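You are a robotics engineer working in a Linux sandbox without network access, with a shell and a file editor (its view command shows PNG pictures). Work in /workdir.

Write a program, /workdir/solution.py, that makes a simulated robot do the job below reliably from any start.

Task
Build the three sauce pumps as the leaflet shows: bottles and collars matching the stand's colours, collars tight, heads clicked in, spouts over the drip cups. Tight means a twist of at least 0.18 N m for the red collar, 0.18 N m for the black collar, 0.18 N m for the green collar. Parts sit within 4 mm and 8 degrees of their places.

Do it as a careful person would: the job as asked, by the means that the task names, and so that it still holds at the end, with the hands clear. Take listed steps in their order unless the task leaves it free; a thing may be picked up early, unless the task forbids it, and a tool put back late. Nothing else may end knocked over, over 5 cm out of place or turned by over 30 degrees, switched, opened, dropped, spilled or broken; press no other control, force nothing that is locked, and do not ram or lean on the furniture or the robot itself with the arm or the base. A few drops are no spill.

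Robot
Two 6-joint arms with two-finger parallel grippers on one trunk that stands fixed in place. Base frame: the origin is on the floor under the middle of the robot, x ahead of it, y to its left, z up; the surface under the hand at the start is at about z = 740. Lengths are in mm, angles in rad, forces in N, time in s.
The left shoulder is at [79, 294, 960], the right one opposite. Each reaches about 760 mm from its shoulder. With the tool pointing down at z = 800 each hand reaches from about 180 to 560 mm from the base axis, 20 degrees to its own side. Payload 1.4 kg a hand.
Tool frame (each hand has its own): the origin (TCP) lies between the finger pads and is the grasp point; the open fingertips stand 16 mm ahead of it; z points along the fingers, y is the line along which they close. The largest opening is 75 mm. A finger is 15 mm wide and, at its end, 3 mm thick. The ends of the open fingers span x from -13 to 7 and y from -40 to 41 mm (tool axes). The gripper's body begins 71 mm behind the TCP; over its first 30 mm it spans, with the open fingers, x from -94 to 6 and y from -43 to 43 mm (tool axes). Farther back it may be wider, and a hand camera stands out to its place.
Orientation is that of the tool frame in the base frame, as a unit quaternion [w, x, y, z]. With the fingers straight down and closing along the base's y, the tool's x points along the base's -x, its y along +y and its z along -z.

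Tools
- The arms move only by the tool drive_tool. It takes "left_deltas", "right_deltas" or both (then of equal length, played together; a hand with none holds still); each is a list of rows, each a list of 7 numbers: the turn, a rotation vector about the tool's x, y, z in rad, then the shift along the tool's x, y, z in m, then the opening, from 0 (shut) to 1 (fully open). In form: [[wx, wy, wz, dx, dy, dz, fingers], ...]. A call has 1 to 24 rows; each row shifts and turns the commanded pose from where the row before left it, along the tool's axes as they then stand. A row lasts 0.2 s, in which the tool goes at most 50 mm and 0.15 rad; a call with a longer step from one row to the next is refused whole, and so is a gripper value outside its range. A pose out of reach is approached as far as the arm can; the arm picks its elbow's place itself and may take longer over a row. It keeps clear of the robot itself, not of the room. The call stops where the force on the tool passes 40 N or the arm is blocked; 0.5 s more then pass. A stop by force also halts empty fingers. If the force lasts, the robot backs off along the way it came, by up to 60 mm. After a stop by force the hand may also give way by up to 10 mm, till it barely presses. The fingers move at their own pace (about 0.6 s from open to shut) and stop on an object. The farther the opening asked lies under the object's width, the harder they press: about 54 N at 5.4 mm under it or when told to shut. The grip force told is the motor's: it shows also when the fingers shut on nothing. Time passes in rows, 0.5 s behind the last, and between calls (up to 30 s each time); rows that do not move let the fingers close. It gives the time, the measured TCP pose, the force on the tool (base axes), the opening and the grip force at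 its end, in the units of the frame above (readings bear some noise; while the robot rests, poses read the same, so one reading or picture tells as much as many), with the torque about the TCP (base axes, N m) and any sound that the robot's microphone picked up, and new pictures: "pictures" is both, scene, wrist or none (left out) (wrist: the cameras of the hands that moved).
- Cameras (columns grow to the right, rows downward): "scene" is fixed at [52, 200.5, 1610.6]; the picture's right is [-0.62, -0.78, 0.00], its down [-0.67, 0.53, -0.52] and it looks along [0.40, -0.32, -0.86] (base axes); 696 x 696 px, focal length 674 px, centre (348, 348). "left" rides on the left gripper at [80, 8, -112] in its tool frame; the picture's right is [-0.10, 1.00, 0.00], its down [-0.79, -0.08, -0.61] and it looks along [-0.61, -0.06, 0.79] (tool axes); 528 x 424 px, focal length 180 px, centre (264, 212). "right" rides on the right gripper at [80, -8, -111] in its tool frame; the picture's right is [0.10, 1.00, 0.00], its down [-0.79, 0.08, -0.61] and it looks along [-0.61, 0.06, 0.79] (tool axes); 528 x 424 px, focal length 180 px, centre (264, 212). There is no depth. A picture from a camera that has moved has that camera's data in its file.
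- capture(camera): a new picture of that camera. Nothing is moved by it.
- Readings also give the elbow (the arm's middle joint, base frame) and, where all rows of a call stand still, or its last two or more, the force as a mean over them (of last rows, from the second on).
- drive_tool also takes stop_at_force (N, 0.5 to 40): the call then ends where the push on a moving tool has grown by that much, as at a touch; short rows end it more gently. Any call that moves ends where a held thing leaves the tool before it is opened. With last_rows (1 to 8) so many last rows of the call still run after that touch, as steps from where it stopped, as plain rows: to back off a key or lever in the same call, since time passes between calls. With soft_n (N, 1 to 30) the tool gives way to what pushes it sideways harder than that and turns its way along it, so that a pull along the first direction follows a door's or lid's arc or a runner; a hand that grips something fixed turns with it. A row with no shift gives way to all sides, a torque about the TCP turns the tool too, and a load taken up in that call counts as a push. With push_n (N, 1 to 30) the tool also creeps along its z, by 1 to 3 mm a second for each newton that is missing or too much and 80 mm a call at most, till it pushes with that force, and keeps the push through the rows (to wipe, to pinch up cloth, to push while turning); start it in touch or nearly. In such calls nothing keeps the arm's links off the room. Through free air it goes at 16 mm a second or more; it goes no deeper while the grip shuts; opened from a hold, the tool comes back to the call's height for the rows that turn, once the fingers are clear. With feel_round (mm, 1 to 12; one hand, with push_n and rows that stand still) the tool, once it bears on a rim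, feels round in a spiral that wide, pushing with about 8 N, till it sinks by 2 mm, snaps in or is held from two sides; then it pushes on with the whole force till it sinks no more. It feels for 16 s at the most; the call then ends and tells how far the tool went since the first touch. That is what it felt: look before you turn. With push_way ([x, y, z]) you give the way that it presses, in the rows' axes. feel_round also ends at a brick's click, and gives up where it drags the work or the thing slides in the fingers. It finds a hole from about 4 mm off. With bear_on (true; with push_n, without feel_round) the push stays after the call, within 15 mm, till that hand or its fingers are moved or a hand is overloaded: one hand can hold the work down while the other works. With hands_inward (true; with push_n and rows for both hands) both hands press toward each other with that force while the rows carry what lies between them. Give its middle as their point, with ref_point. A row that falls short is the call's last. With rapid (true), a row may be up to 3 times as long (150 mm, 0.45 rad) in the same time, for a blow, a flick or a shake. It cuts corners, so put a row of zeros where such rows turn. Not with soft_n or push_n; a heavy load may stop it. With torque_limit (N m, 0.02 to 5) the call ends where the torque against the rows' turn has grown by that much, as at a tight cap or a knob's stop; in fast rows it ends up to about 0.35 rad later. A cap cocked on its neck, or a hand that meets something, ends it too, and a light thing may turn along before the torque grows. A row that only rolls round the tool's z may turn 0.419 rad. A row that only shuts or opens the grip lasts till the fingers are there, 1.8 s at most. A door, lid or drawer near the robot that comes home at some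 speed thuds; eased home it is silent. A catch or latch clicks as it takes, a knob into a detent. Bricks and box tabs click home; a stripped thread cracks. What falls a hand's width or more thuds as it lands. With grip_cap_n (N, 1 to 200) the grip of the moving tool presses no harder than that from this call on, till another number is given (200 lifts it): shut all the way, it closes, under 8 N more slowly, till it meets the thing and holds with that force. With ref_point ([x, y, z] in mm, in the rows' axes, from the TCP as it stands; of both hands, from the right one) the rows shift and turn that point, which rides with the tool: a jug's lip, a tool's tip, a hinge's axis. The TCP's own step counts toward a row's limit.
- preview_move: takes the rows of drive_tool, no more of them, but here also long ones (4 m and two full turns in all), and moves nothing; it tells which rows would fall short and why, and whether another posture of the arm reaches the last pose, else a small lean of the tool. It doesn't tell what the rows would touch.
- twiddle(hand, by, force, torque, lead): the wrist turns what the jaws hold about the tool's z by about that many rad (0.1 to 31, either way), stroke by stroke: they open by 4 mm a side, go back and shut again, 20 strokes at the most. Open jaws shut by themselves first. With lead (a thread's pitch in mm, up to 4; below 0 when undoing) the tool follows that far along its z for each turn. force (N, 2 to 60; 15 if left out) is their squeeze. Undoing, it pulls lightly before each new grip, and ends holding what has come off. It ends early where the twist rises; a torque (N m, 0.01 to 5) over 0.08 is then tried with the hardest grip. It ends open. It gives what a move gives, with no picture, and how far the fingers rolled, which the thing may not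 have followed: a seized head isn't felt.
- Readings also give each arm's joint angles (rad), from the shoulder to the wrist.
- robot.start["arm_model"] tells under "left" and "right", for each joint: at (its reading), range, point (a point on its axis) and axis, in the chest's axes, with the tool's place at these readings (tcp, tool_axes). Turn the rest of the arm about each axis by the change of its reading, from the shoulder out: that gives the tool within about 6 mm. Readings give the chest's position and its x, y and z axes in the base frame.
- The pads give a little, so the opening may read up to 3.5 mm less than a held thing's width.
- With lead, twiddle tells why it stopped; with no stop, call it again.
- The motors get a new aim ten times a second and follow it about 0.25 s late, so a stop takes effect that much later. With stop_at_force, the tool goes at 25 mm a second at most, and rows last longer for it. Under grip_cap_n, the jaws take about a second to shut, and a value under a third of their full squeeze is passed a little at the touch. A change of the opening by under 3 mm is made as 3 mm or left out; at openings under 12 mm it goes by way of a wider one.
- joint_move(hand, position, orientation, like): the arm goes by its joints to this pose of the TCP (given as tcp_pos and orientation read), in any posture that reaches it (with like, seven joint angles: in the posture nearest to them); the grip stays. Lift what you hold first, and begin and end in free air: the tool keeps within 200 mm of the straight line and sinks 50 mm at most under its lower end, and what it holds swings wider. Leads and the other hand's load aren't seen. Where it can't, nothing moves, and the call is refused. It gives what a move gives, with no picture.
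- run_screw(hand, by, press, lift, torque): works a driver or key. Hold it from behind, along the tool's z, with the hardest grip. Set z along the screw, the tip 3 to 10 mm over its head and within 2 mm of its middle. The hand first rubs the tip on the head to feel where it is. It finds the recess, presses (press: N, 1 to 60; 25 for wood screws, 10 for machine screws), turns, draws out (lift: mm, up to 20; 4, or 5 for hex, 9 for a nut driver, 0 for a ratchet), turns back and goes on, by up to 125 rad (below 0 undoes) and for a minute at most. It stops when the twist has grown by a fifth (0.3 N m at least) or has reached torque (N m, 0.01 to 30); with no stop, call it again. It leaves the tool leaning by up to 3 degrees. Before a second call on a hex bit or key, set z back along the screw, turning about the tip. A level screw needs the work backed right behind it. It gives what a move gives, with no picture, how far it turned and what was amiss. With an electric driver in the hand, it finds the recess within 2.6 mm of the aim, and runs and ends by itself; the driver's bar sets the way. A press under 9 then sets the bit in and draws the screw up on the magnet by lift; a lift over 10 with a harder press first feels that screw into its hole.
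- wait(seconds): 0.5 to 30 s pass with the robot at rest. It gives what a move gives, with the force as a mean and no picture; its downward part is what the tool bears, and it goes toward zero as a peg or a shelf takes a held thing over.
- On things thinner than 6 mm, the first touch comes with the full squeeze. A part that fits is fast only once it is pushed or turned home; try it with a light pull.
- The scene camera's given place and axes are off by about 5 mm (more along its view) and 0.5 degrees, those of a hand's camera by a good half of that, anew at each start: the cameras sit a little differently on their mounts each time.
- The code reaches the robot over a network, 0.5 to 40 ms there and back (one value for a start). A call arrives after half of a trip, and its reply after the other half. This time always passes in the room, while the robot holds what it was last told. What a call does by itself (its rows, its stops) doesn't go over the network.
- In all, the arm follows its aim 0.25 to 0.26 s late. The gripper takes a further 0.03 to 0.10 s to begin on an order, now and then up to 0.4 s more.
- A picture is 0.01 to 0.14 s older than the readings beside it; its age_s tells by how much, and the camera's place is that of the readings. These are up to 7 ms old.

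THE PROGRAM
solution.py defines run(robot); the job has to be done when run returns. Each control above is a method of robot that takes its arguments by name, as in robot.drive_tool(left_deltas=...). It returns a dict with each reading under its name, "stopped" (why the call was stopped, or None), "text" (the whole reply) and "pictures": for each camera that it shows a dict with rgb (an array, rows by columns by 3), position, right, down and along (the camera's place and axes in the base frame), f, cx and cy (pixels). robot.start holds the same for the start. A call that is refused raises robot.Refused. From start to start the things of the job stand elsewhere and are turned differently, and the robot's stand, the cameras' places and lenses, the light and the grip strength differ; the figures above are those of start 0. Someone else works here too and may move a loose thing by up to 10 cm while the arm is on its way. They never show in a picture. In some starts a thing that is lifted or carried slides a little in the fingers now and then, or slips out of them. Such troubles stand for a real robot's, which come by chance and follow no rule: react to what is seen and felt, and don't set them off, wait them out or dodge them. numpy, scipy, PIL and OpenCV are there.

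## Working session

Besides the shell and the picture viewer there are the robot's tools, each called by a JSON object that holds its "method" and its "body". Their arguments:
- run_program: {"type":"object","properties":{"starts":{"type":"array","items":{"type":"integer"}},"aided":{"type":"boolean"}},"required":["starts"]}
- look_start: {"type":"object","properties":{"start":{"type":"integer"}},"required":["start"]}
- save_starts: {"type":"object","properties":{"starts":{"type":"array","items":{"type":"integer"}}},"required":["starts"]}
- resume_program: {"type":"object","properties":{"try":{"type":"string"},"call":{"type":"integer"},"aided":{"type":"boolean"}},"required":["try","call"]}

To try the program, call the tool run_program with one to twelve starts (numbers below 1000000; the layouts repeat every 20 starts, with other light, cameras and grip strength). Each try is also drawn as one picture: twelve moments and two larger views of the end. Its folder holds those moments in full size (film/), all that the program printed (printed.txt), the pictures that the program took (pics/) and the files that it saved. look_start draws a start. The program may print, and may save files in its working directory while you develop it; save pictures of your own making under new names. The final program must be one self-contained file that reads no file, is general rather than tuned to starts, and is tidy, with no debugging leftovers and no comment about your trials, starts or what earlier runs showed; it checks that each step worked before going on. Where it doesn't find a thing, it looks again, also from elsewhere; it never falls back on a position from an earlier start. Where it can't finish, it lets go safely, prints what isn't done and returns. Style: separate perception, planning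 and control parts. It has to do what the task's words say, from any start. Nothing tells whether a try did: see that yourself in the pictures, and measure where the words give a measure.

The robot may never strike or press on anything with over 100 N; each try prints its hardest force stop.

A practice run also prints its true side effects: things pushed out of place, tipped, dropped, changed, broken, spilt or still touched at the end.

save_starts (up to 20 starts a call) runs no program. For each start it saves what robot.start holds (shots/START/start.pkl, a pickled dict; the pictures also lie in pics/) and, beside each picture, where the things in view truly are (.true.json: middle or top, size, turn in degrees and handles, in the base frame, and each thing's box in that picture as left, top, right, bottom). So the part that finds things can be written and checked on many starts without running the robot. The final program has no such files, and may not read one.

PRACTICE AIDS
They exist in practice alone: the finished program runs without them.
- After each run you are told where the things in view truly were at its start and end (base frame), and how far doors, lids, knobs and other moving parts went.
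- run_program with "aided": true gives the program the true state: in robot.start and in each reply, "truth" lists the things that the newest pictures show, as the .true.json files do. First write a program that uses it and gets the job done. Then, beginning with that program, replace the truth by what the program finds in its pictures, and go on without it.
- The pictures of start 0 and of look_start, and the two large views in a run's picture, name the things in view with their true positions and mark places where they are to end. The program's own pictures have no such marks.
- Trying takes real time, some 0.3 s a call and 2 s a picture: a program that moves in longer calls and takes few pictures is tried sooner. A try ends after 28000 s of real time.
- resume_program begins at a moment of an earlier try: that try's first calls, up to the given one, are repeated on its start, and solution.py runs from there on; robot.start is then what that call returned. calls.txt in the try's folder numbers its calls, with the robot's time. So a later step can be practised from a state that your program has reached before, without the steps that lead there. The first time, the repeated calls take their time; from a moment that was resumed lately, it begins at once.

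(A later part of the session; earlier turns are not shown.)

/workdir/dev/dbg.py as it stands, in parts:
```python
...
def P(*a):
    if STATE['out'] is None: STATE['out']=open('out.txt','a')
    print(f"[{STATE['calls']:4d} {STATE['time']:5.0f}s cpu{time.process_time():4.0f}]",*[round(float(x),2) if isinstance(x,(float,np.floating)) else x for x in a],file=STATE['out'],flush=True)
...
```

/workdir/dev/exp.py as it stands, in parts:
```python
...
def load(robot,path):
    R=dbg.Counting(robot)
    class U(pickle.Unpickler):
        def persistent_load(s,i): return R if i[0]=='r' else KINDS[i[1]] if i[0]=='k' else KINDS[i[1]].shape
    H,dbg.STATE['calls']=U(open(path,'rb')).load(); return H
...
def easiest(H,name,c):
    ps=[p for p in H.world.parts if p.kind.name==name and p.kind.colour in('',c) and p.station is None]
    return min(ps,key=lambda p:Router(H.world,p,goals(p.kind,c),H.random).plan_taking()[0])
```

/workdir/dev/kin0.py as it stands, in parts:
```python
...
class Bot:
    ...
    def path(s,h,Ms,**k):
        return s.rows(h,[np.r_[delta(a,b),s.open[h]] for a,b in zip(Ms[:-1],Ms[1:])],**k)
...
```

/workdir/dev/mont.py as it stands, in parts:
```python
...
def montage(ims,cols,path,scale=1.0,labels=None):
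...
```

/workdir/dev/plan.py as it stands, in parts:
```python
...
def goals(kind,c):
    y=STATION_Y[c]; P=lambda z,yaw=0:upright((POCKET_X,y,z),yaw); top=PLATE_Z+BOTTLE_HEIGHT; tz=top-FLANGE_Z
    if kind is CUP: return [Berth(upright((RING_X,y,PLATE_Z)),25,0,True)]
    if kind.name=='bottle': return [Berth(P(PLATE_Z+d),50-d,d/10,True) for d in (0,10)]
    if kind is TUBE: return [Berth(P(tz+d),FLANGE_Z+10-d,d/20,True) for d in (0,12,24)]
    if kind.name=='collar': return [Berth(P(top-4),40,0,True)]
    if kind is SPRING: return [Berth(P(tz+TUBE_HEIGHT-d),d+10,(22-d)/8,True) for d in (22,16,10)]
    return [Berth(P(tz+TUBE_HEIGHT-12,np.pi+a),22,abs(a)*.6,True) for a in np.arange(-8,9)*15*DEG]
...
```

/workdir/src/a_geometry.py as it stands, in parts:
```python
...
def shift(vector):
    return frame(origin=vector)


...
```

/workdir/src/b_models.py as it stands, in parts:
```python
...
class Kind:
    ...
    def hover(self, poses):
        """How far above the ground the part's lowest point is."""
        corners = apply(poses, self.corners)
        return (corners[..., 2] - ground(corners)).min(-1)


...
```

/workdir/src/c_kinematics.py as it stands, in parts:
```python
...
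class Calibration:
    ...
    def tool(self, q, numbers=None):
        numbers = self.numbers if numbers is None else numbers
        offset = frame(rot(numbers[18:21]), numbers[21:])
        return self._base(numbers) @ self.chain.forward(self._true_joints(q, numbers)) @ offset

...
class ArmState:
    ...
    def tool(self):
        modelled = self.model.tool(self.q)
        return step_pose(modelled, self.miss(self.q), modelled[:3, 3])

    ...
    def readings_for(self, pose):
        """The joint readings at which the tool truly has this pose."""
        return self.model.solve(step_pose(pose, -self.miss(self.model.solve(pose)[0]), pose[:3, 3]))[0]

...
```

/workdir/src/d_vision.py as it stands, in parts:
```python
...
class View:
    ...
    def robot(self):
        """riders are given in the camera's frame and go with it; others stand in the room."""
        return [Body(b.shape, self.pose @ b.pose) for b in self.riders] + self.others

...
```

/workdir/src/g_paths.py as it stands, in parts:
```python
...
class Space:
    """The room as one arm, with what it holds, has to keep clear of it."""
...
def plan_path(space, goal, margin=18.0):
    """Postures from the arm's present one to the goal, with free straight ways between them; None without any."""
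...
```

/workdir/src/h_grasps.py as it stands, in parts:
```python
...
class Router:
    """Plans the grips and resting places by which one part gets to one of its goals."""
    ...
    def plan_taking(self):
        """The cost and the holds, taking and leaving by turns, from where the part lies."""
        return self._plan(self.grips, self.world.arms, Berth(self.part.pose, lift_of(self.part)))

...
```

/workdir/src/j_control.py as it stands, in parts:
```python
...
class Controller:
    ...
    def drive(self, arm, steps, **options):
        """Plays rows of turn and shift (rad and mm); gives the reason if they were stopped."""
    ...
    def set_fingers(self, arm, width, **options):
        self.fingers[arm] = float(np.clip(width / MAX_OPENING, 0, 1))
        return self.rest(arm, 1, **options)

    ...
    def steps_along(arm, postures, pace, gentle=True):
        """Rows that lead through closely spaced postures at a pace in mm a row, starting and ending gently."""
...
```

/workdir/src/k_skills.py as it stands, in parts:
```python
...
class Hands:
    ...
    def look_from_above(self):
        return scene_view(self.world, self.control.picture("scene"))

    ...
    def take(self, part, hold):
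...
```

```bash
cd /workdir && cat src/j_control.py src/k_skills.py; cat dev/exp.py dev/dbg.py dev/plan.py dev/dv.py dev/show.py solution.py
```

```text
from h_grasps import *

# ======================================================================================================================
# Control
# ======================================================================================================================


class Setback(Exception):
    """A step did not come off; the job looks again and tries anew."""


def reading_pose(reply, name):
    w, x, y, z = reply[f"{name}_orientation"]
    return frame(Rotation.from_quat([x, y, z, w]).as_matrix(), reply[f"{name}_tcp_pos"])


class Controller:
    """Drives the arms to poses on the board and keeps the world's record of them up to date."""

    def __init__(self, robot, world):
        self.robot, self.world = robot, world
        self.fingers = {arm: min(1.0, robot.start[f"{arm.name}_opening"] / MAX_OPENING) for arm in world.arms}
        self.reply = self._note(robot.start)
        for arm in world.arms:
            arm.mount = inverse(reading_pose(robot.start, arm.name)) @ picture_pose(robot.start["pictures"][arm.name])

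    def _note(self, reply):
        for arm in self.world.arms:
            arm.q = arm.chain.sharpen(np.delete(reply[f"{arm.name}_joint angles"], 2), reply[f"{arm.name}_tcp_pos"])
            arm.opening = reply[f"{arm.name}_opening"]
            if arm.held:
                arm.held.pose = arm.tool @ arm.in_hand
        return reply

    def picture(self, camera):
        return self.robot.capture(camera=camera)["pictures"][camera]

    def force(self, arm):
        return np.array(self.reply.get(f"{arm.name}_mean force") or self.reply[f"{arm.name}_wrist_force"])

    def drive(self, arm, steps, **options):
        """Plays rows of turn and shift (rad and mm); gives the reason if they were stopped."""
        rows = [[*map(float, step[:3]), *map(float, step[3:] / 1000), self.fingers[arm]] for step in np.asarray(steps)]
        for first in range(0, len(rows), 24):
            self.reply = self._note(self.robot.drive_tool(**{f"{arm.name}_deltas": rows[first:first + 24]}, **options))
            if self.reply["stopped"]:
                return self.reply["stopped"]
        return None

    def rest(self, arm, rows=2, **options):
        return self.drive(arm, np.zeros((rows, 6)), **options)

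    def set_fingers(self, arm, width, **options):
        self.fingers[arm] = float(np.clip(width / MAX_OPENING, 0, 1))
        return self.rest(arm, 1, **options)

    @staticmethod
    def steps_along(arm, postures, pace, gentle=True):
        """Rows that lead through closely spaced postures at a pace in mm a row, starting and ending gently."""
        poses = arm.chain.forward(postures)
        small = pose_step(poses[:-1], poses[1:])
        length = np.r_[0, np.cumsum(np.maximum(norm(small[:, 3:]), min(pace, 40) / 0.12 * norm(small[:, :3])))] + 1e-9
        marks = [0.0]
        while marks[-1] < length[-1]:
            room = min(marks[-1], length[-1] - marks[-1])
            marks.append(marks[-1] + (min(pace, 8 + 0.7 * room) if gentle else pace))
        marks = np.array(marks) * length[-1] / marks[-1]
        poses = arm.chain.forward(np.stack([np.interp(marks, length, column) for column in postures.T], -1))
        local = inverse(poses[:-1]) @ poses[1:]
        return np.c_[rotvec(local[:, :3, :3]), local[:, :3, 3]]

    def follow(self, arm, path, pace=40.0):
        """Goes through free air along straight ways between postures."""
        fine = np.vstack([np.linspace(a, b, 40) for a, b in zip([arm.q, *path[1:]], path[1:])])
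        stopped = self.drive(arm, self.steps_along(arm, fine, pace))
        if stopped:
            raise Setback(stopped)
        if joint_way(arm.q, path[-1]) > 14:
            self.drive(arm, self.steps_along(arm, np.linspace(arm.q, path[-1], 10), pace))

    def glide(self, arm, goal, pace=15.0, **options):
        """Moves the tool straight to a pose; gives the reason if it was stopped."""
        if arm.model.solve(goal)[1] < -0.03:
            raise Setback("out of reach")
        start, end = arm.chain.forward(np.array([arm.q, arm.readings_for(goal)]))
        postures = arm.chain.inverse(blend(start, end, np.linspace(0, 1, 12)))[0]
        return self.drive(arm, self.steps_along(arm, postures, pace, pace > 8), **options)

    def settle(self, arm, goal, tolerance=1.0, tries=4):
        """Glides to a pose in free air, and on till the readings agree with it."""
        for _ in range(tries):
            way, turn = gap_between(arm.tool, goal)
            if way < tolerance and turn < tolerance * 0.6 * DEG:
                return
            stopped = self.glide(arm, goal)
            if stopped:
                raise Setback(stopped)
from j_control import *
from dbg import P, snap  #dbg

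# ======================================================================================================================
# Skills: looking, taking and leaving
# ======================================================================================================================

HOME = np.array([-0.75, -0.1, 1.75, 1.2, 1.57, -0.4])
GRIP_FORCE = {"drip cup": 12, "bottle": 45, "tube": 45, "collar": 45, "spring": 25, "head": 45}


class Hands:
    def __init__(self, robot):
        first = robot.start["pictures"]["scene"]
        self.world = World(find_board(View(first, picture_pose(first))))
        self.control, self.random = Controller(robot, self.world), np.random.default_rng(0)
        self.world.views.append(scene_view(self.world, first))
        self.last_view = {}

    def look(self, arm, *unsure):
        before = arm.tool  #dbg
        view = self.last_view[arm] = hand_view(self.world, arm, self.control.picture(arm.name), unsure)
        if arm.held:
            arm.held.pose = arm.tool @ arm.in_hand
        P('  look' if view.located else 'NOT LOCATED', view.fit.count, view.fit.support, pose_step(before, arm.tool) * np.repeat([57.3, 1], 3))  #dbg
        return view

    def look_from_above(self):
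        return scene_view(self.world, self.control.picture("scene"))

    def find_mount(self, arm):
        pictures, openings = [], []
        for width in (MAX_OPENING, 25):
            self.control.set_fingers(arm, width)
            self.control.rest(arm)
            pictures.append(self.control.picture(arm.name))
            openings.append(arm.opening)
        arm.mount = fit_mount(arm, pictures, openings).pose

    def park(self, arm):
        if joint_way(arm.q, HOME) > 60:
            self.go(arm, HOME)

    def go(self, arm, posture):
        path = plan_path(Space(self.world, arm), posture)
        if path is None:
            raise Setback("no free way")
        self.control.follow(arm, path)

    def refit(self, part, views, turn=2 * DEG, way=1.5):
        """Corrects a resting part's pose by new views; gives the fit."""
        fit = fit_part(views, part, self.world.bodies([part]), turn, way, (3, 1.5, 1, 0.7))
        P('  refit', part.kind, pose_step(part.pose @ shift(part.shape.centre), fit.pose @ shift(part.shape.centre)) * np.repeat([57.3, 1], 3), fit.count, fit.support)  #dbg
        if fit.support > 0.25 and fit.count > 15:
            part.pose = fit.pose
        snap(views[0], [part], self.world.bodies(), 'refit', part.middle)  #dbg
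        return fit

    def refit_held(self, arm, views, turn=3 * DEG, way=1.5):
        axes = np.kron(np.eye(2), arm.tool[:3, :3])
        covariance = axes @ np.diag(np.array([0.7 * DEG, turn, 0.7 * DEG, way, 0.4, way]) ** 2) @ axes.T
        for view in views:
            view.riders = [body for body in view.riders if body.shape is not arm.held.shape]
        fit = fit_body(views, arm.held, self.world.bodies(), covariance, (3, 1.5, 1, 0.7))
        P('  in hand', arm.held.kind, pose_step(arm.in_hand @ shift(arm.held.shape.centre), inverse(arm.tool) @ fit.pose @ shift(arm.held.shape.centre)) * np.repeat([57.3, 1], 3), fit.count, fit.support)  #dbg
        if fit.support > 0.25 and fit.count > 15:
            arm.held.pose, arm.in_hand = fit.pose, inverse(arm.tool) @ fit.pose
        for v in views: snap(v, [arm.held], self.world.bodies() + [arm.held], 'held', arm.held.middle)  #dbg
        return fit

    def take(self, part, hold):
        arm, control = hold.arm, self.control
        self.park(self.world.other(arm))
        control.set_fingers(arm, hold.opening, grip_cap_n=GRIP_FORCE[part.kind.name])
        part.pose, grip = hold.part_pose, inverse(hold.part_pose) @ hold.tool
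        site = apply(inverse(hold.part_pose), hold.site)
        self.go(arm, arm.readings_for(shift(hold.hand_way) @ hold.tool))
        self.refit(part, [self.look(arm, part), self.look_from_above()], 4 * DEG, 2.5)
        control.settle(arm, shift(hold.hand_way * 0.6) @ part.pose @ grip, 2.0, 1)
        stopped = control.glide(arm, part.pose @ grip, 9)
        self.refit(part, [self.look(arm, part)])
        P('at grip', stopped, pose_step(arm.tool, part.pose @ grip) * np.repeat([57.3, 1], 3))  #dbg
        if not stopped:
            control.settle(arm, part.pose @ grip, 1.5, 2)
        in_hand = inverse(arm.tool) @ part.pose
        in_hand = turned(in_hand, rot_between(in_hand[:3, :3] @ grip[:3, 1], EY), apply(in_hand, site))
        control.set_fingers(arm, 0)
        control.rest(arm)
        P('shut', arm.opening, hold.width, control.reply[arm.name + '_grasp_force'])  #dbg
        arm.held, arm.in_hand = part, shift(-apply(in_hand, site)[1] * EY) @ in_hand
        stopped = control.glide(arm, shift(hold.part_way) @ arm.tool)
        self.refit_held(arm, [self.look(arm), self.look_from_above()])
        P('lifted', stopped, arm.opening)  #dbg
        return site

    def bring(self, arm, hold):
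        """Carries the held part to the upper end of the straight way to its berth."""
        self.go(arm, arm.readings_for(shift(hold.part_way) @ hold.tool))
        views = [self.look(arm), self.look_from_above()]
        self.refit_held(arm, views)
        return views

    def let_go(self, arm, hold):
        part = arm.held
        self.control.set_fingers(arm, hold.opening)
        self.control.rest(arm)
        arm.held = None
        self.control.glide(arm, shift(hold.hand_way) @ arm.tool)
        return part
"experiment helpers"
import sys; sys.path[:0]=['/workdir/src','/workdir/dev']
from k_skills import *
import dbg,pickle,time
from dbg import P,snap
from plan import goals,desc,KINDS
np.set_printoptions(precision=1,suppress=True,linewidth=220)
D6=np.repeat([57.3,1],3)
def begin(robot,s):
    R=dbg.Counting(robot); H=Hands(R); W=H.world
    L=pickle.load(open(f'/workdir/cache/p{s}.pkl','rb')); W.obstacles=L[-1][1]; W.obstacles[0].shape=leaflet_shape(); W.parts=[Part(KINDS[n],p) for n,p in L[:-1]]
    for a in W.arms: H.find_mount(a); H.look(a)
    x,y=np.meshgrid(np.arange(-190,211,40.),np.arange(-440,421,40.)); pts=np.stack([x,y,0*x+10],-1).reshape(-1,3)
    H.park(W.arms[1])
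    for a,n in zip(W.arms,(2,4)):
        earlier=[]; pp=pts[pts[:,1]<200] if a.side<0 else pts[pts[:,1]>80]
        for k in range(n):
            for q,gain in plan_look(W,a,H.last_view[a],pp,earlier,(190,260),H.random):
                try: H.go(a,q); break
                except Setback: pass
            v=H.look(a); earlier.append((v.eye,sight_quality(v,pp,v.pose,v.covered(v.robot,8))))
        if a.side>0: H.park(a)
    return H
class Pk(pickle.Pickler):
    def persistent_id(s,o):
        if isinstance(o,Kind): return ('k',str(o))
        if isinstance(o,Shape):
            for n,k in KINDS.items():
                if k.shape is o: return ('s',n)
        if isinstance(o,dbg.Counting): return ('r','')
def save(H,name):
    H.control.reply={k:v for k,v in H.control.reply.items() if k!='pictures'}
    Pk(open(name+'.pkl','wb')).dump((H,dbg.STATE['calls'])); P('SAVED',name)
def load(robot,path):
    R=dbg.Counting(robot)
    class U(pickle.Unpickler):
        def persistent_load(s,i): return R if i[0]=='r' else KINDS[i[1]] if i[0]=='k' else KINDS[i[1]].shape
    H,dbg.STATE['calls']=U(open(path,'rb')).load(); return H
def fetch(H,p,c,G=None):
    G=G or goals(p.kind,c)
    while True:
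        cost,holds=Router(H.world,p,G,H.random).plan_taking(); P('PLAN',p.kind,c,cost,*map(desc,holds))
        site=H.take(p,holds[0]); a=holds[0].arm
        cost,holds=Router(H.world,p,G,H.random).plan_leaving(a,site); P('LEAVE',cost,*map(desc,holds)); h=holds[0]
        V=H.bring(a,h)
        if h.berth.final: return a,h,V
        down(H,a,h); H.let_go(a,h); p.pose=h.part_pose; H.refit(p,[H.look(a)],.1,3)
def down(H,a,h,goal=None):
    C=H.control; goal=h.part_pose if goal is None else goal
    T=goal@inverse(a.in_hand); C.settle(a,shift(h.part_way)@T,.8); P('above',pose_step(a.held.pose,shift(h.part_way)@goal)*D6)
    st=C.glide(a,shift(-2*EZ)@T,8,stop_at_force=15); P('down',st,pose_step(a.held.pose,goal)*D6,C.force(a)); return st
def easiest(H,name,c):
    ps=[p for p in H.world.parts if p.kind.name==name and p.kind.colour in('',c) and p.station is None]
    return min(ps,key=lambda p:Router(H.world,p,goals(p.kind,c),H.random).plan_taking()[0])
"debug helpers for runs"
import pickle,time,os,sys,json
import numpy as np, cv2
np.set_printoptions(precision=1,suppress=True,linewidth=220)
STATE=dict(out=None,calls=0,time=0,n=0)
def P(*a):
    if STATE['out'] is None: STATE['out']=open('out.txt','a')
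    print(f"[{STATE['calls']:4d} {STATE['time']:5.0f}s cpu{time.process_time():4.0f}]",*[round(float(x),2) if isinstance(x,(float,np.floating)) else x for x in a],file=STATE['out'],flush=True)
class Counting:
    def __init__(s,robot): s._r=robot; s.last=robot.start; s.truth=robot.start.get('truth')
    def __getattr__(s,k):
        v=getattr(s._r,k)
        if not callable(v) or k=='Refused': return v
        def f(**kw):
            STATE['calls']+=1; r=v(**kw); STATE['time']=r.get('time',STATE['time']); s.truth=r.get('truth') or s.truth
            if k!='capture':
                s.last=r
                with open('replies.txt','a') as o: print(STATE['calls'],k,{a:b for a,b in kw.items() if 'deltas' not in a},'|',' '.join(l for l in r['text'].split('\n') if not l.startswith(('left_','right_','chest','time'))),file=o)
            return r
        return f
def snap(view,bodies,scene,tag,centre=None,half=70,sc=4):
    from dv import draw,around
    os.makedirs('dbg',exist_ok=True); STATE['n']+=1
    box=around(view,centre,half) if centre is not None else None
    im=draw(view,bodies,scene,sc=sc if box else 1.2,box=box,gamma=.75,r=14)
    cv2.putText(im,f"{STATE['calls']} {tag}",(4,16),0,.5,(255,255,0),1,cv2.LINE_AA)
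    cv2.imwrite(f"dbg/{STATE['calls']:04d}_{STATE['n']:03d}_{tag.replace(' ','_')}.jpg",im[...,::-1])
from cache import *
KINDS={str(k):k for k in [CUP,TUBE,SPRING,HEAD,*BOTTLES.values(),*COLLARS.values()]}
HOME=np.array([-0.75,-0.1,1.75,1.2,1.57,-0.4])
def known(s):
    W=world(s); L=pickle.load(open(f'/workdir/cache/p{s}.pkl','rb')); W.obstacles=L[-1][1]
    W.parts=[Part(KINDS[n],p) for n,p in L[:-1]]; return W
def goals(kind,c):
    y=STATION_Y[c]; P=lambda z,yaw=0:upright((POCKET_X,y,z),yaw); top=PLATE_Z+BOTTLE_HEIGHT; tz=top-FLANGE_Z
    if kind is CUP: return [Berth(upright((RING_X,y,PLATE_Z)),25,0,True)]
    if kind.name=='bottle': return [Berth(P(PLATE_Z+d),50-d,d/10,True) for d in (0,10)]
    if kind is TUBE: return [Berth(P(tz+d),FLANGE_Z+10-d,d/20,True) for d in (0,12,24)]
    if kind.name=='collar': return [Berth(P(top-4),40,0,True)]
    if kind is SPRING: return [Berth(P(tz+TUBE_HEIGHT-d),d+10,(22-d)/8,True) for d in (22,16,10)]
    return [Berth(P(tz+TUBE_HEIGHT-12,np.pi+a),22,abs(a)*.6,True) for a in np.arange(-8,9)*15*DEG]
def desc(h):
    t=h.tool; return f"{h.arm.name[0]}({t[0,3]:.0f},{t[1,3]:.0f},{t[2,3]:.0f} w{h.width:.0f} tilt{np.degrees(np.arccos(-t[2,2])):.0f})"
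def run(s):
    W=known(s); out=[]; rng=np.random.default_rng(0)
    for name in ('drip cup','bottle','tube','collar','spring','head'):
        todo=[p for p in W.parts if p.kind.name==name]
        for c in ('red','black','green'):
            ps=[p for p in todo if p.kind.colour in('',c)]
            if not ps: continue
            p=min(ps,key=lambda p:p.middle[0]-3*p.middle[2]); todo.remove(p); t=time.time()
            G=goals(p.kind,c); cost,H=Router(W,p,G,rng).plan_taking(); t=time.time()-t
            if cost>4 or t>3 or len(sys.argv)==2: out.append(f"{s:2d} {str(p.kind):13s} at {p.middle.round()} up {p.pose[2,2]:.1f} cost {cost:.1f} t {t:.1f} "+' '.join(map(desc,H)))
            p.pose=G[0].pose if name!='head' else G[8].pose; p.station=c
    return '\n'.join(out)
if __name__=='__main__':
    for k in KINDS.values(): t=time.time(); n=len(grips_of(k).tools); t=time.time()-t; t>.01 and print(k,n,round(t,2))
    from multiprocessing import Pool
    with Pool(2) as P:
        for o in P.imap(run,[int(a) for a in sys.argv[1:]] or range(20)): print(o,flush=True)
"dev helpers"
import sys; sys.path[:0]=['/workdir/src','/workdir/dev']
import pickle,time,json,glob,os
from d_vision import *
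from mont import montage
np.set_printoptions(precision=2,suppress=True,linewidth=200)
OFFS=pickle.load(open('/workdir/dev/g3.pkl','rb'))[1]
def board0(s): return np.array([490+OFFS[s%20][0],-190+OFFS[s%20][1],750.])
def start(s): return pickle.load(open(f'/workdir/shots/{s}/start.pkl','rb'))
def crop(view,sc,box,gamma=1):
    x0,y0,x1,y1=box if box is not None else (0,0,*view.size)
    M=np.array([[sc,0,(0.5-x0)*sc-0.5],[0,sc,(0.5-y0)*sc-0.5]],float)
    im=view.rgb if gamma==1 else (255*(view.rgb/255.)**gamma).astype(np.uint8)
    return cv2.warpAffine(im,M,(int((x1-x0)*sc),int((y1-y0)*sc)),flags=cv2.INTER_CUBIC),M
def draw(view,bodies,scene,sc=2,box=None,col=(0,255,255),gamma=1,r=16):
    im,M=crop(view,sc,box,gamma)
    if bodies:
        e=Edges(view,bodies,scene)
        for p,t in zip(e.pixels@M[:,:2].T+M[:,2],e.telling): cv2.circle(im,tuple((p*16).round().astype(int)),r,col if t else (255,0,255),-1,cv2.LINE_AA,4)
    return im
def around(view,p,half):
    uv,z=view.project(np.asarray(p,float)); return (uv[0]-half,uv[1]-half,uv[0]+half,uv[1]+half)
def truth(s):
    th={}
    for c in ['scene','left','right']:
        for t in json.load(open(f'/workdir/shots/{s%20}/pics/000_{c}.true.json'))['things']: th[(t['name'],tuple(t['centre']))]=t
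    return [dict(t,centre=np.array(t['centre'])-board0(s)) for t in th.values()]
def read_pose(r,h):
    o=r[h+'_orientation']; return frame(Rotation.from_quat([o[1],o[2],o[3],o[0]]).as_matrix(),r[h+'_tcp_pos'])
def read_joints(r,h): return np.delete(r[h+'_joint angles'],2)
SIDE={'left':1,'right':-1}
import sys,glob,cv2; sys.path.insert(0,'/workdir/dev')
from mont import montage
"usage: show.py run first last [cols] [filter]"
d=glob.glob(f'/workdir/runs/{sys.argv[1]}*')[0]; a,b=int(sys.argv[2]),int(sys.argv[3])
F=[f for f in sorted(glob.glob(d+'/dbg/*.jpg')) if a<=int(f.split('/')[-1][:4])<=b and (len(sys.argv)<6 or sys.argv[5] in f)]
cols=int(sys.argv[4]) if len(sys.argv)>4 else 4; w=min(560,1600//cols)
montage([cv2.resize(i:=cv2.imread(f)[...,::-1],(w,w*i.shape[0]//i.shape[1]),interpolation=cv2.INTER_AREA) for f in F[:cols*4]],cols,'/workdir/pics/m.png'); print(len(F))
import sys; sys.path[:0]=['/workdir/src','/workdir/dev']
from exp import *
def run(robot):
    H=begin(robot,0)
    for name,cs in (('drip cup',['red']),('bottle',['red','black','green']),('tube',['red','green'])):
        for c in cs:
            p=easiest(H,name,c); a,h,V=fetch(H,p,c)
            goal=h.part_pose
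            if name=='tube':
                b=[b for b in H.world.parts if b.kind is BOTTLES[c]][0]; H.refit(b,V); goal=shift((b.pose[:3,3]-goal[:3,3])*(1,1,0))@goal
            down(H,a,h,goal); H.let_go(a,h); p.station=c; p.pose=shift((goals(p.kind,c)[0].pose[2,3]-p.pose[2,3])*EZ)@p.pose
            H.refit(p,[H.look(a,p),H.look_from_above()])
        save(H,name)
```

```bash
cd /workdir && ls runs; cat runs/012_start0/out.txt | tail -40; sed -n 40,75p runs/012_start0/replies.txt | cut -c1-300; sed -n 45,70p runs/012_start0/calls.txt | cut -c1-200; ls runs/012_start0 runs/012_start0/film
```

```text
002_start0
003_start0
004_start0
005_start0
005_start20
005_start40
006_start1
007_start100
007_start101
007_start102
007_start103
007_start104
007_start105
007_start106
007_start107
007_start108
007_start109
008_start110
008_start111
008_start112
008_start113
008_start114
008_start115
008_start116
008_start117
008_start118
008_start119
009_start0
010_start0
011_start0
012_start0
[   7     4s cpu   1]   look 511 0.71 [ 0.8 -0.4 -1.  -6.9 -4.9 -1.2]
[  14     8s cpu   1]   look 334 0.65 [  3.4   3.1  -1.5 -14.8   5.5  -0.5]
[  17    14s cpu   2]   look 293 0.77 [ 0.1  0.3  0.1 -2.   0.3 -0. ]
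[  20    21s cpu   2]   look 786 0.75 [ 0.5  0.5 -0.4 -2.9  0.6 -0.9]
[  23    27s cpu   2]   look 524 0.68 [-0.6  0.5  0.  -0.  -1.7 -0.2]
[  25    31s cpu   2]   look 431 0.71 [-0.5  0.5 -0.3 -0.3 -3.8  1.5]
[  27    34s cpu   2]   look 368 0.57 [-0.1  0.1  0.2 -0.1 -0.3 -1.9]
[  29    38s cpu   3]   look 337 0.69 [ 0.3  0.  -0.  -0.3  1.9 -1.6]
[  29    38s cpu   3] PLAN drip cup red 0.06 r(-21,200,22 w45 tilt10) r(-11,80,30 w45 tilt10)
[  32    44s cpu   3]   look 741 0.5 [-0.3 -0.2  0.4 -0.8 -0.2  0.1]
[  33    44s cpu   3]   refit drip cup [-0.   0.2 -0.  -0.4  0.5  0. ] 80 0.88
[  36    46s cpu   3]   look 550 0.44 [ 0.   0.1 -0.2  1.7 -1.4  0.1]
[  36    46s cpu   3]   refit drip cup [ 0.1 -1.2  0.   0.3 -0.  -0.2] 45 0.88
[  36    46s cpu   3] at grip None [ 0.  -1.4  0.3 -2.2  0.5 -0.3]
[  40    51s cpu   3] shut 42.8 44.6 14.2
[  42    52s cpu   4]   look 809 0.49 [-0.1 -0.  -0.  -0.4 -0.  -0.7]
[  43    52s cpu   4]   in hand drip cup [ 0.2  3.6  0.   1.8 -0.1 -2.2] 75 0.68
[  43    52s cpu   4] lifted None 42.8
[  43    52s cpu   4] LEAVE 0.05 r(-11,80,28 w44 tilt6)
[  46    60s cpu   4]   look 326 0.55 [ 0.2  0.4 -0.   5.7  1.1 -0.7]
[  47    60s cpu   4]   in hand drip cup [ 0.1 -0.2  0.  -1.7  0.5  2.1] 43 0.57
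[  49    61s cpu   4] above [-0.  -0.1 -0.1  0.2 -0.7  0.3]
[  50    63s cpu   4] down None [-0.2  0.1 -0.   0.9  0.8  0.6] [-0.2  0.   1.8]
[  54    66s cpu   4]   look 437 0.55 [ 0.1 -0.1 -0.1  0.5  0.3  0.6]
[  55    66s cpu   4]   refit drip cup [-0.3  0.5 -0.   0.3  0.8 -2.1] 48 0.85
[  55    66s cpu   4] SAVED drip cup
[  55    66s cpu   4] PLAN red bottle red 1.59 r(13,301,70 w55 tilt40) r(53,80,77 w55 tilt40)
[  58    71s cpu   4]   look 282 0.46 [-0.5  0.  -0.2 -0.7 -0.9  0.2]
[  59    71s cpu   5]   refit red bottle [-2.6  1.4 -5.   4.1  2.2  2.5] 102 0.18
[  62    73s cpu   5]   look 191 0.34 [ 0.1 -0.6 -0.3  2.5 -0.1  4.4]
[  62    73s cpu   5]   refit red bottle [ 0.5  2.7 -0.2  1.3 -0.3 -1.6] 46 0.1
[  62    73s cpu   5] at grip None [ -3.3   5.   -0.4 -17.2 -11.4 -22.3]
[  66    79s cpu   5] shut 0.0 54.8 41.6
[  68    80s cpu   5]   look 211 0.38 [-0.4  0.1  0.4 -2.4 -1.6 -2.2]
[  69    80s cpu   5]   in hand red bottle [ 0.   0.1  0.   0.  -0.  -0.1] 77 0.0
[  69    80s cpu   5] lifted None 0.0
[  69    80s cpu  12] LEAVE 1000.0
64 drive_tool {} | right joints allow a turn about the tool's z of: [2.443, -1.571]
65 drive_tool {} | right joints allow a turn about the tool's z of: [2.443, -1.571]
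66 drive_tool {} | right joints allow a turn about the tool's z of: [2.443, -1.571]
67 drive_tool {} | right joints allow a turn about the tool's z of: [2.443, -1.571]
45 59.7 s drive_tool
46 59.7 s capture
47 59.8 s capture
48 60.6 s drive_tool
49 61.3 s drive_tool
50 62.9 s drive_tool
51 63.8 s drive_tool
52 64.8 s drive_tool
53 66.1 s drive_tool
54 66.1 s capture
55 66.2 s capture
56 67.4 s drive_tool
57 71.0 s drive_tool
58 71.0 s capture
59 71.0 s capture
60 72.1 s drive_tool
61 73.4 s drive_tool
62 73.4 s capture
63 74.7 s drive_tool
64 75.9 s drive_tool
65 78.2 s drive_tool
66 79.1 s drive_tool
67 80.4 s drive_tool
68 80.4 s capture
69 80.6 s capture
runs/012_start0:
calls.txt
dbg
drip cup.pkl
film
film.png
out.txt
pics
printed.txt
replies.txt
solution.py

runs/012_start0/film:
00_0s.png
01_14s.png
02_19s.png
03_31s.png
04_44s.png
05_44s.png
06_52s.png
07_58s.png
08_66s.png
09_71s.png
10_78s.png
11_81s.png
```

View /workdir/start0/pics/000_scene.png

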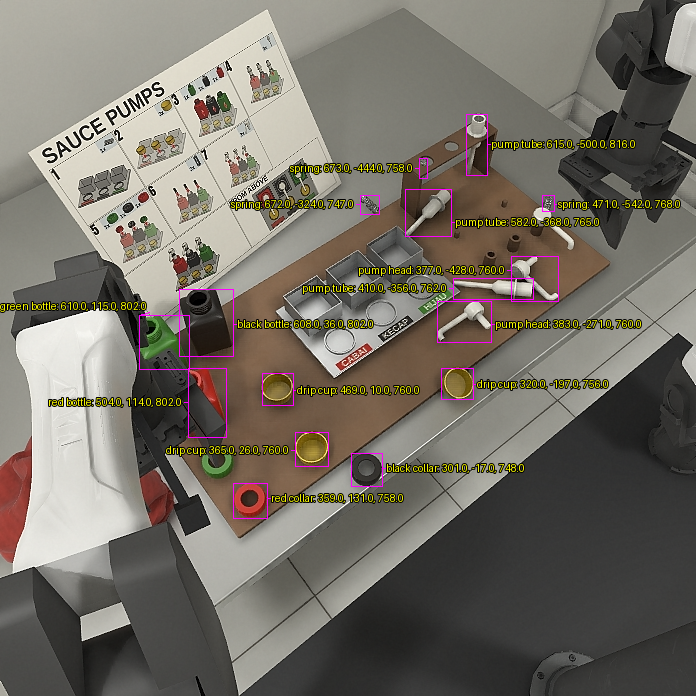

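```bash
cd /workdir && cat runs/012_start0/printed.txt | cut -c1-400 | head -50; ls runs/012_start0/pics | head -80; python -c "
import sys; sys.path.insert(0,'dev')
from mont import montage
import cv2,glob
F=['runs/012_start0/film/08_66s.png','runs/012_start0/film/09_71s.png']
print([cv2.imread(f).shape for f in F])
montage([cv2.imread(f)[...,::-1] for f in F],2,'pics/m.png')"; cat dev/mont.py
```

```text
Traceback (most recent call last):
  File "solution.py", line 7, in run
    p=easiest(H,name,c); a,h,V=fetch(H,p,c)
                               ~~~~~^^^^^^^
  File "/workdir/dev/exp.py", line 44, in fetch
    cost,holds=Router(H.world,p,G,H.random).plan_leaving(a,site); P('LEAVE',cost,*map(desc,holds)); h=holds[0]
                                                                                                      ~~~~~^^^
IndexError: list index out of range
000_left.json
000_left.png
000_right.json
000_right.png
000_scene.json
000_scene.png
003_left.json
003_left.png
006_left.json
006_left.png
007_left.json
007_left.png
011_right.json
011_right.png
014_right.json
014_right.png
015_right.json
015_right.png
019_left.json
019_left.png
023_left.json
023_left.png
027_right.json
027_right.png
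030_right.json
030_right.png
032_right.json
032_right.png
035_right.json
035_right.png
039_right.json
039_right.png
040_scene.json
040_scene.png
043_right.json
043_right.png
050_right.json
050_right.png
051_scene.json
051_scene.png
055_right.json
055_right.png
056_scene.json
056_scene.png
064_right.json
064_right.png
065_scene.json
065_scene.png
068_right.json
068_right.png
069_scene.json
069_scene.png
072_right.json
072_right.png
079_right.json
079_right.png
080_scene.json
080_scene.png
[(400, 640, 3), (400, 640, 3)]
import numpy as np, cv2, pickle, sys
def montage(ims,cols,path,scale=1.0,labels=None):
    h=max(i.shape[0] for i in ims); w=max(i.shape[1] for i in ims); rows=(len(ims)+cols-1)//cols
    M=np.zeros((rows*h,cols*w,3),np.uint8)
    for k,i in enumerate(ims):
        i=np.ascontiguousarray(i.copy())
        if labels is not None: cv2.putText(i,str(labels[k]),(4,16),cv2.FONT_HERSHEY_SIMPLEX,0.55,(255,0,255),2)
        M[k//cols*h:k//cols*h+i.shape[0],k%cols*w:k%cols*w+i.shape[1]]=i
    if scale!=1: M=cv2.resize(M,None,fx=scale,fy=scale,interpolation=cv2.INTER_CUBIC if scale>1 else cv2.INTER_AREA)
    cv2.imwrite(path,M[...,::-1])
```

View /workdir/pics/m.png

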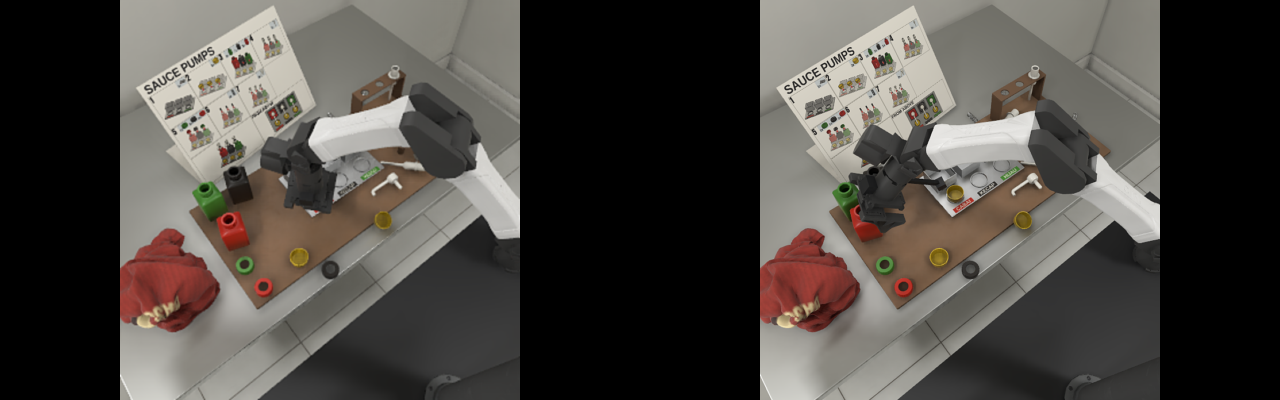

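```bash
cd /workdir && cat > solution.py <<'E'
import sys; sys.path[:0]=['/workdir/src','/workdir/dev']
from exp import *
def run(robot):
    H=load(robot,'/workdir/runs/012_start0/drip cup.pkl'); C=H.control
    p=easiest(H,'bottle','red'); G=goals(p.kind,'red')
    cost,holds=Router(H.world,p,G,H.random).plan_taking(); h=holds[0]; a=h.arm
    C.set_fingers(a,h.opening,grip_cap_n=45)
    path=plan_path(Space(H.world,a),a.readings_for(shift(h.hand_way)@h.tool))
    st=C.steps_along(a,np.vstack([np.linspace(x,y,40) for x,y in zip(path,path[1:])]),40.)
    for s in (st[:6],st[6:10],st[10:13],st[13:]):
        C.drive(a,s); v=H.look_from_above(); P(a.tool[:3,3],[t['centre'] for t in C.robot.truth if t['name']=='red bottle'])
E
```

```text
(no output)
```

{"method": "resume_program", "body": {"try": "012_start0", "call": 55, "aided": true}}

```text
start 0: the program ran to its end; ended at 73 s after 9 calls; force stops 0; side effects: none; picture: runs/013_start0/film.png
truly, at the start (base frame, mm): red bottle middle [504.0, 114.0, 802.0], turned 72.0 degrees; pump tube middle [582.0, -368.0, 765.0], turned 13.0 degrees; spring middle [673.0, -444.0, 758.0], turned 175.0 degrees; drip cup middle [320.0, -197.0, 756.0], turned 167.0 degrees; black bottle middle [608.0, 36.0, 802.0], turned 72.0 degrees; pump tube middle [410.0, -356.0, 762.0], turned -51.0 degrees; spring middle [672.0, -324.0, 747.0], turned -90.0 degrees; drip cup middle [469.0, 10.0, 760.0], turned 178.0 degrees; green bottle middle [610.0, 115.0, 802.0], turned -90.0 degrees; pump tube middle [615.0, -500.0, 816.0], turned -90.0 degrees; spring middle [471.0, -542.0, 768.0], turned -133.0 degrees; drip cup middle [365.0, 26.0, 760.0], turned -90.0 degrees; red collar middle [359.0, 131.0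, 758.0], turned -92.0 degrees; pump head middle [377.0, -428.0, 760.0], turned -178.0 degrees; black collar middle [301.0, -17.0, 748.0], turned 26.0 degrees; pump head middle [383.0, -271.0, 760.0], turned 85.0 degrees
truly, at the end (base frame, mm): red bottle middle [534.0, 115.0, 802.0], turned 71.0 degrees; pump tube middle [582.0, -368.0, 765.0], turned 13.0 degrees; spring middle [673.0, -444.0, 758.0], turned 175.0 degrees; drip cup middle [320.0, -197.0, 756.0], turned 167.0 degrees; black bottle middle [608.0, 36.0, 802.0], turned 72.0 degrees; pump tube middle [409.0, -355.0, 762.0], turned -51.0 degrees; spring middle [672.0, -324.0, 747.0], turned -90.0 degrees; drip cup middle [479.0, -110.0, 768.0], turned 8.0 degrees; green bottle middle [610.0, 115.0, 802.0], turned -90.0 degrees; pump tube middle [615.0, -500.0, 816.0], turned -90.0 degrees; spring middle [471.0, -542.0, 768.0], turned -133.0 degrees; drip cup middle [365.0, 26.0, 760.0], turned -90.0 degrees; red collar middle [359.0, 131.0, 758.0], turned -92.0 degrees; black collar middle [301.0, -17.0, 748.0], turned 26.0 degrees; pump head middle [383.0, -271.0, 760.0], turned 85.0 degrees; green collar middle [430.0, 136.0, 758.0], turned -90.0 degrees
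```

```bash
cd /workdir && cat runs/013*/out.txt
```

```text
[  58    69s cpu   1] [ -2.5 132.8  79.7] [[504.0, 114.0, 802.0]]
[  60    70s cpu   1] [  0.6 194.5 101.9] [[504.0, 114.0, 802.0]]
[  62    72s cpu   1] [  0.  245.  130.8] [[534.0, 115.0, 802.0]]
[  64    73s cpu   1] [  6.3 275.  103.6] [[534.0, 115.0, 802.0]]
```

```bash
cd /workdir && cat runs/008_start110/solution.py; cat dev/det.py dev/cache.py dev/replay.py
```

```text
import sys; sys.path[:0]=['/workdir/src','/workdir/dev']
from j_control import *
import pickle,time
np.set_printoptions(precision=2,suppress=True,linewidth=200)
def run(robot):
    out=open('out.txt','w'); log=[]
    def P(*a): print(*a,file=out,flush=True)
    pic=robot.start['pictures']['scene']; W=World(find_board(View(pic,picture_pose(pic)))); C=Controller(robot,W)
    def keep(cam,pic,tag=''):
        p=dict(pic); p['rgb']=cv2.imencode('.png',pic['rgb'])[1]
        log.append(dict(cam=cam,pic=p,tag=tag,read={k:v for k,v in C.reply.items() if k not in('pictures','truth','text','arm_model')})); return pic
    v=scene_view(W,keep('scene',pic)); P('scene',v.fit.count,v.fit.support)
    W.obstacles=[Body(Shape(UNKNOWN).box((190,-600,-10),(400,400,300)).finish(),np.eye(4))]
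    x,y=np.meshgrid(np.arange(-190,211,40.),np.arange(-440,421,40.)); pts=np.stack([x,y,0*x+10],-1).reshape(-1,3); earlier=[]; sv={}
    rng=np.random.default_rng(0)
    def look(arm,pic):
        t=time.time(); ob=W.obstacles; W.obstacles=[]; before=arm.tool; v=hand_view(W,arm,pic); sv[arm]=v; W.obstacles=ob
        P(arm.name,v.located,v.fit.count,round(v.fit.support,2),'pred err',np.array(gap_between(before,arm.tool))*(1,57.3),'resid',arm.seen_miss*np.repeat([57.3,1],3),round(time.time()-t,2))
        earlier.append((v.eye,sight_quality(v,pts,v.pose,v.covered(v.robot,8))*in_sight(FIXTURE,v.eye,pts)))
    for arm in W.arms:
        pics=[keep(arm.name,robot.start['pictures'][arm.name],'mount')]; ops=[arm.opening]
        C.set_fingers(arm,25); C.rest(arm); pics.append(keep(arm.name,C.picture(arm.name),'mount')); ops.append(arm.opening)
        f=fit_mount(arm,pics,ops); P('mount',pose_step(arm.mount,f.pose),f.count,f.support); arm.mount=f.pose
        look(arm,pics[-1])
    for arm,n in zip(W.arms,(6,9)):
        home=arm.q.copy(); home=np.array([-0.75,-0.1,1.75,1.2,1.57,-0.4])
        other=W.other(arm)
        if arm.name=='left':
            C.follow(other,plan_path(Space(W,other),home))
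        for k in range(n):
            t=time.time()
            for q,gain in plan_look(W,arm,sv[arm],pts[pts[:,1]*arm.side>-200 if arm.side<0 else pts[:,1]>80],[(e,s[pts[:,1]*arm.side>-200 if arm.side<0 else pts[:,1]>80]) for e,s in earlier],(190,260) if k<2 or arm.side>0 else (150,230),rng):
                path=plan_path(Space(W,arm),q)
                if path is not None: break
            P('  plan',round(gain,1),len(path),round(time.time()-t,2),arm.model.tool(q)[:3,3])
            C.follow(arm,path); look(arm,keep(arm.name,C.picture(arm.name)))
        C.follow(arm,plan_path(Space(W,arm),home))
    v=scene_view(W,keep('scene',C.picture('scene'))); P('scene',v.fit.count,v.fit.support)
    for arm in W.arms: P(arm.model.numbers/arm.model.SPREAD)
    pickle.dump(log,open('log.pkl','wb'))
from cache import *
LOW,HIGH=(-232,-470,-9),(262,450,135)
def run(s):
    W=world(s); W.obstacles=[find_leaflet(W.views)]; T=truth(s); out=[]; t0=time.time()
    for wanted in [[BOTTLES[c]] for c in('green','red','black')]+[[CUP]*3]+[[COLLARS[c]] for c in COLOURS]+[[TUBE]*3+[HEAD]*3,[SPRING]*3]:
        W.rejected=[]
        if wanted[0]==CUP: W.obstacles+=find_heaps(W,W.views,(-260,-560,-6),(330,660,230)); out.append(f'{s:2d} heaps '+str([(len(b.shape.solids),b.shape.corners.min(0).round(),b.shape.corners.max(0).round()) for b in W.obstacles[1:]]).replace('array',''))
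        t=time.time(); F=find_parts(W,W.views[1:],wanted,LOW,HIGH); t=time.time()-t
        if len(F)<len(wanted): out.append(f'{s:2d} MISSING {len(wanted)-len(F)} of {wanted[0]}; rejected '+'; '.join(f'{p.kind} {p.middle.round(0)} {p.debug[0]:.2f} {p.debug[1]:.2f}' for p in W.rejected[:3]))
        for p in F:
            c=[x for x in T if p.kind.name.split()[-1] in x['name'] and p.kind.colour in x['name']]
            x=min(c,key=lambda x:norm(x['centre']-p.middle)) if c else None
            tilt=np.degrees(angle_between(p.pose[:3,2],EZ)); err=norm(x['centre']-p.middle) if x else 99
            if p.kind==SPRING: tilt=min(tilt,180-tilt)
            if (err<2.5 and abs(tilt-x['tilt'])<5) or (err>40 and p.debug[0]>1.6 and (len(c)<3 and p.kind.colour=='' or not c)): continue
            out.append(f"{s:2d} {str(p.kind):13s} {p.middle.round(0)} tilt {tilt:4.0f} | err {err:5.1f} tilt {x['tilt'] if x else -1:3d} of {len(c)} | merit {p.debug[0]:.2f} sup {p.debug[1]:.2f} n {p.debug[2]} {np.array(p.debug[3])} t {t:.1f}")
    pickle.dump([(str(p.kind),p.pose) for p in W.parts]+[('obstacles',W.obstacles)],open(f'cache/p{s}.pkl','wb'))
    return '\n'.join(out+[f'{s:2d} time {time.time()-t0:.0f}'])
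if __name__=='__main__':
    from multiprocessing import Pool
    with Pool(2) as P:
        for o in P.imap(run,[int(a) for a in sys.argv[1:]] or range(20)): print(o,flush=True)
from replay import *
os.makedirs('/workdir/cache',exist_ok=True)
def world(s):
    p=f'/workdir/cache/w{s}.pkl'
    if not os.path.exists(p):
        W=survey(s); del W.log; pickle.dump(W,open(p,'wb'))
    return pickle.load(open(p,'rb'))
def ortho(views,z=5,res=1.0,box=(-230,260,-470,450),best=3):
    x,y=np.meshgrid(np.arange(box[1],box[0],-res),np.arange(box[3],box[2],-res),indexing='ij'); P=np.stack([x,y,0*x+z],-1)
    ims,ws=[],[]
    for v in views:
        uv,d=v.project(P); m=sample(v.covered(v.robot,4).astype(np.uint8),uv,cv2.INTER_NEAREST)
        w=v.inside(uv,d)*(m==0)*v.focal/np.maximum(d,1)*unit(v.eye-P)[...,2]**3
        ims.append(sample(v.balanced(),uv,cv2.INTER_CUBIC)); ws.append(w)
    ws=np.array(ws)**4+1e-12; return np.clip((np.array(ims)*ws[...,None]).sum(0)/ws.sum(0)[...,None],0,255).astype(np.uint8)
"rebuilds a World from a survey log"
from dv import *
from j_control import *
def unpack(l):
    p=dict(l['pic']); p['rgb']=cv2.imdecode(p['rgb'],1); return p
def set_read(W,r):
    for a in W.arms:
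        a.q=a.chain.sharpen(read_joints(r,a.name),r[a.name+'_tcp_pos']); a.opening=r[a.name+'_opening']
def survey(s,upto=99):
    L=pickle.load(open(glob.glob(f'/workdir/runs/00[78]_start{100+s}/log.pkl')[0],'rb'))
    p=unpack(L[0]); W=World(find_board(View(p,picture_pose(p)))); set_read(W,L[0]['read']); W.log=L
    v=scene_view(W,p); v.cam='scene'; W.views.append(v); pend=[]
    for l in L[1:upto]:
        p=unpack(l); set_read(W,l['read'])
        if l['cam']=='scene': v=scene_view(W,p)
        else:
            a=W.arms[l['cam']=='right']
            if l['tag']=='mount':
                pend.append((p,a.opening))
                if len(pend)<2: continue
                a.mount=inverse(read_pose(l['read'],a.name))@picture_pose(p); a.mount=fit_mount(a,*zip(*pend)).pose; pend=[]
            v=hand_view(W,a,p)
        v.cam=l['cam']; W.views.append(v)
    return W
```

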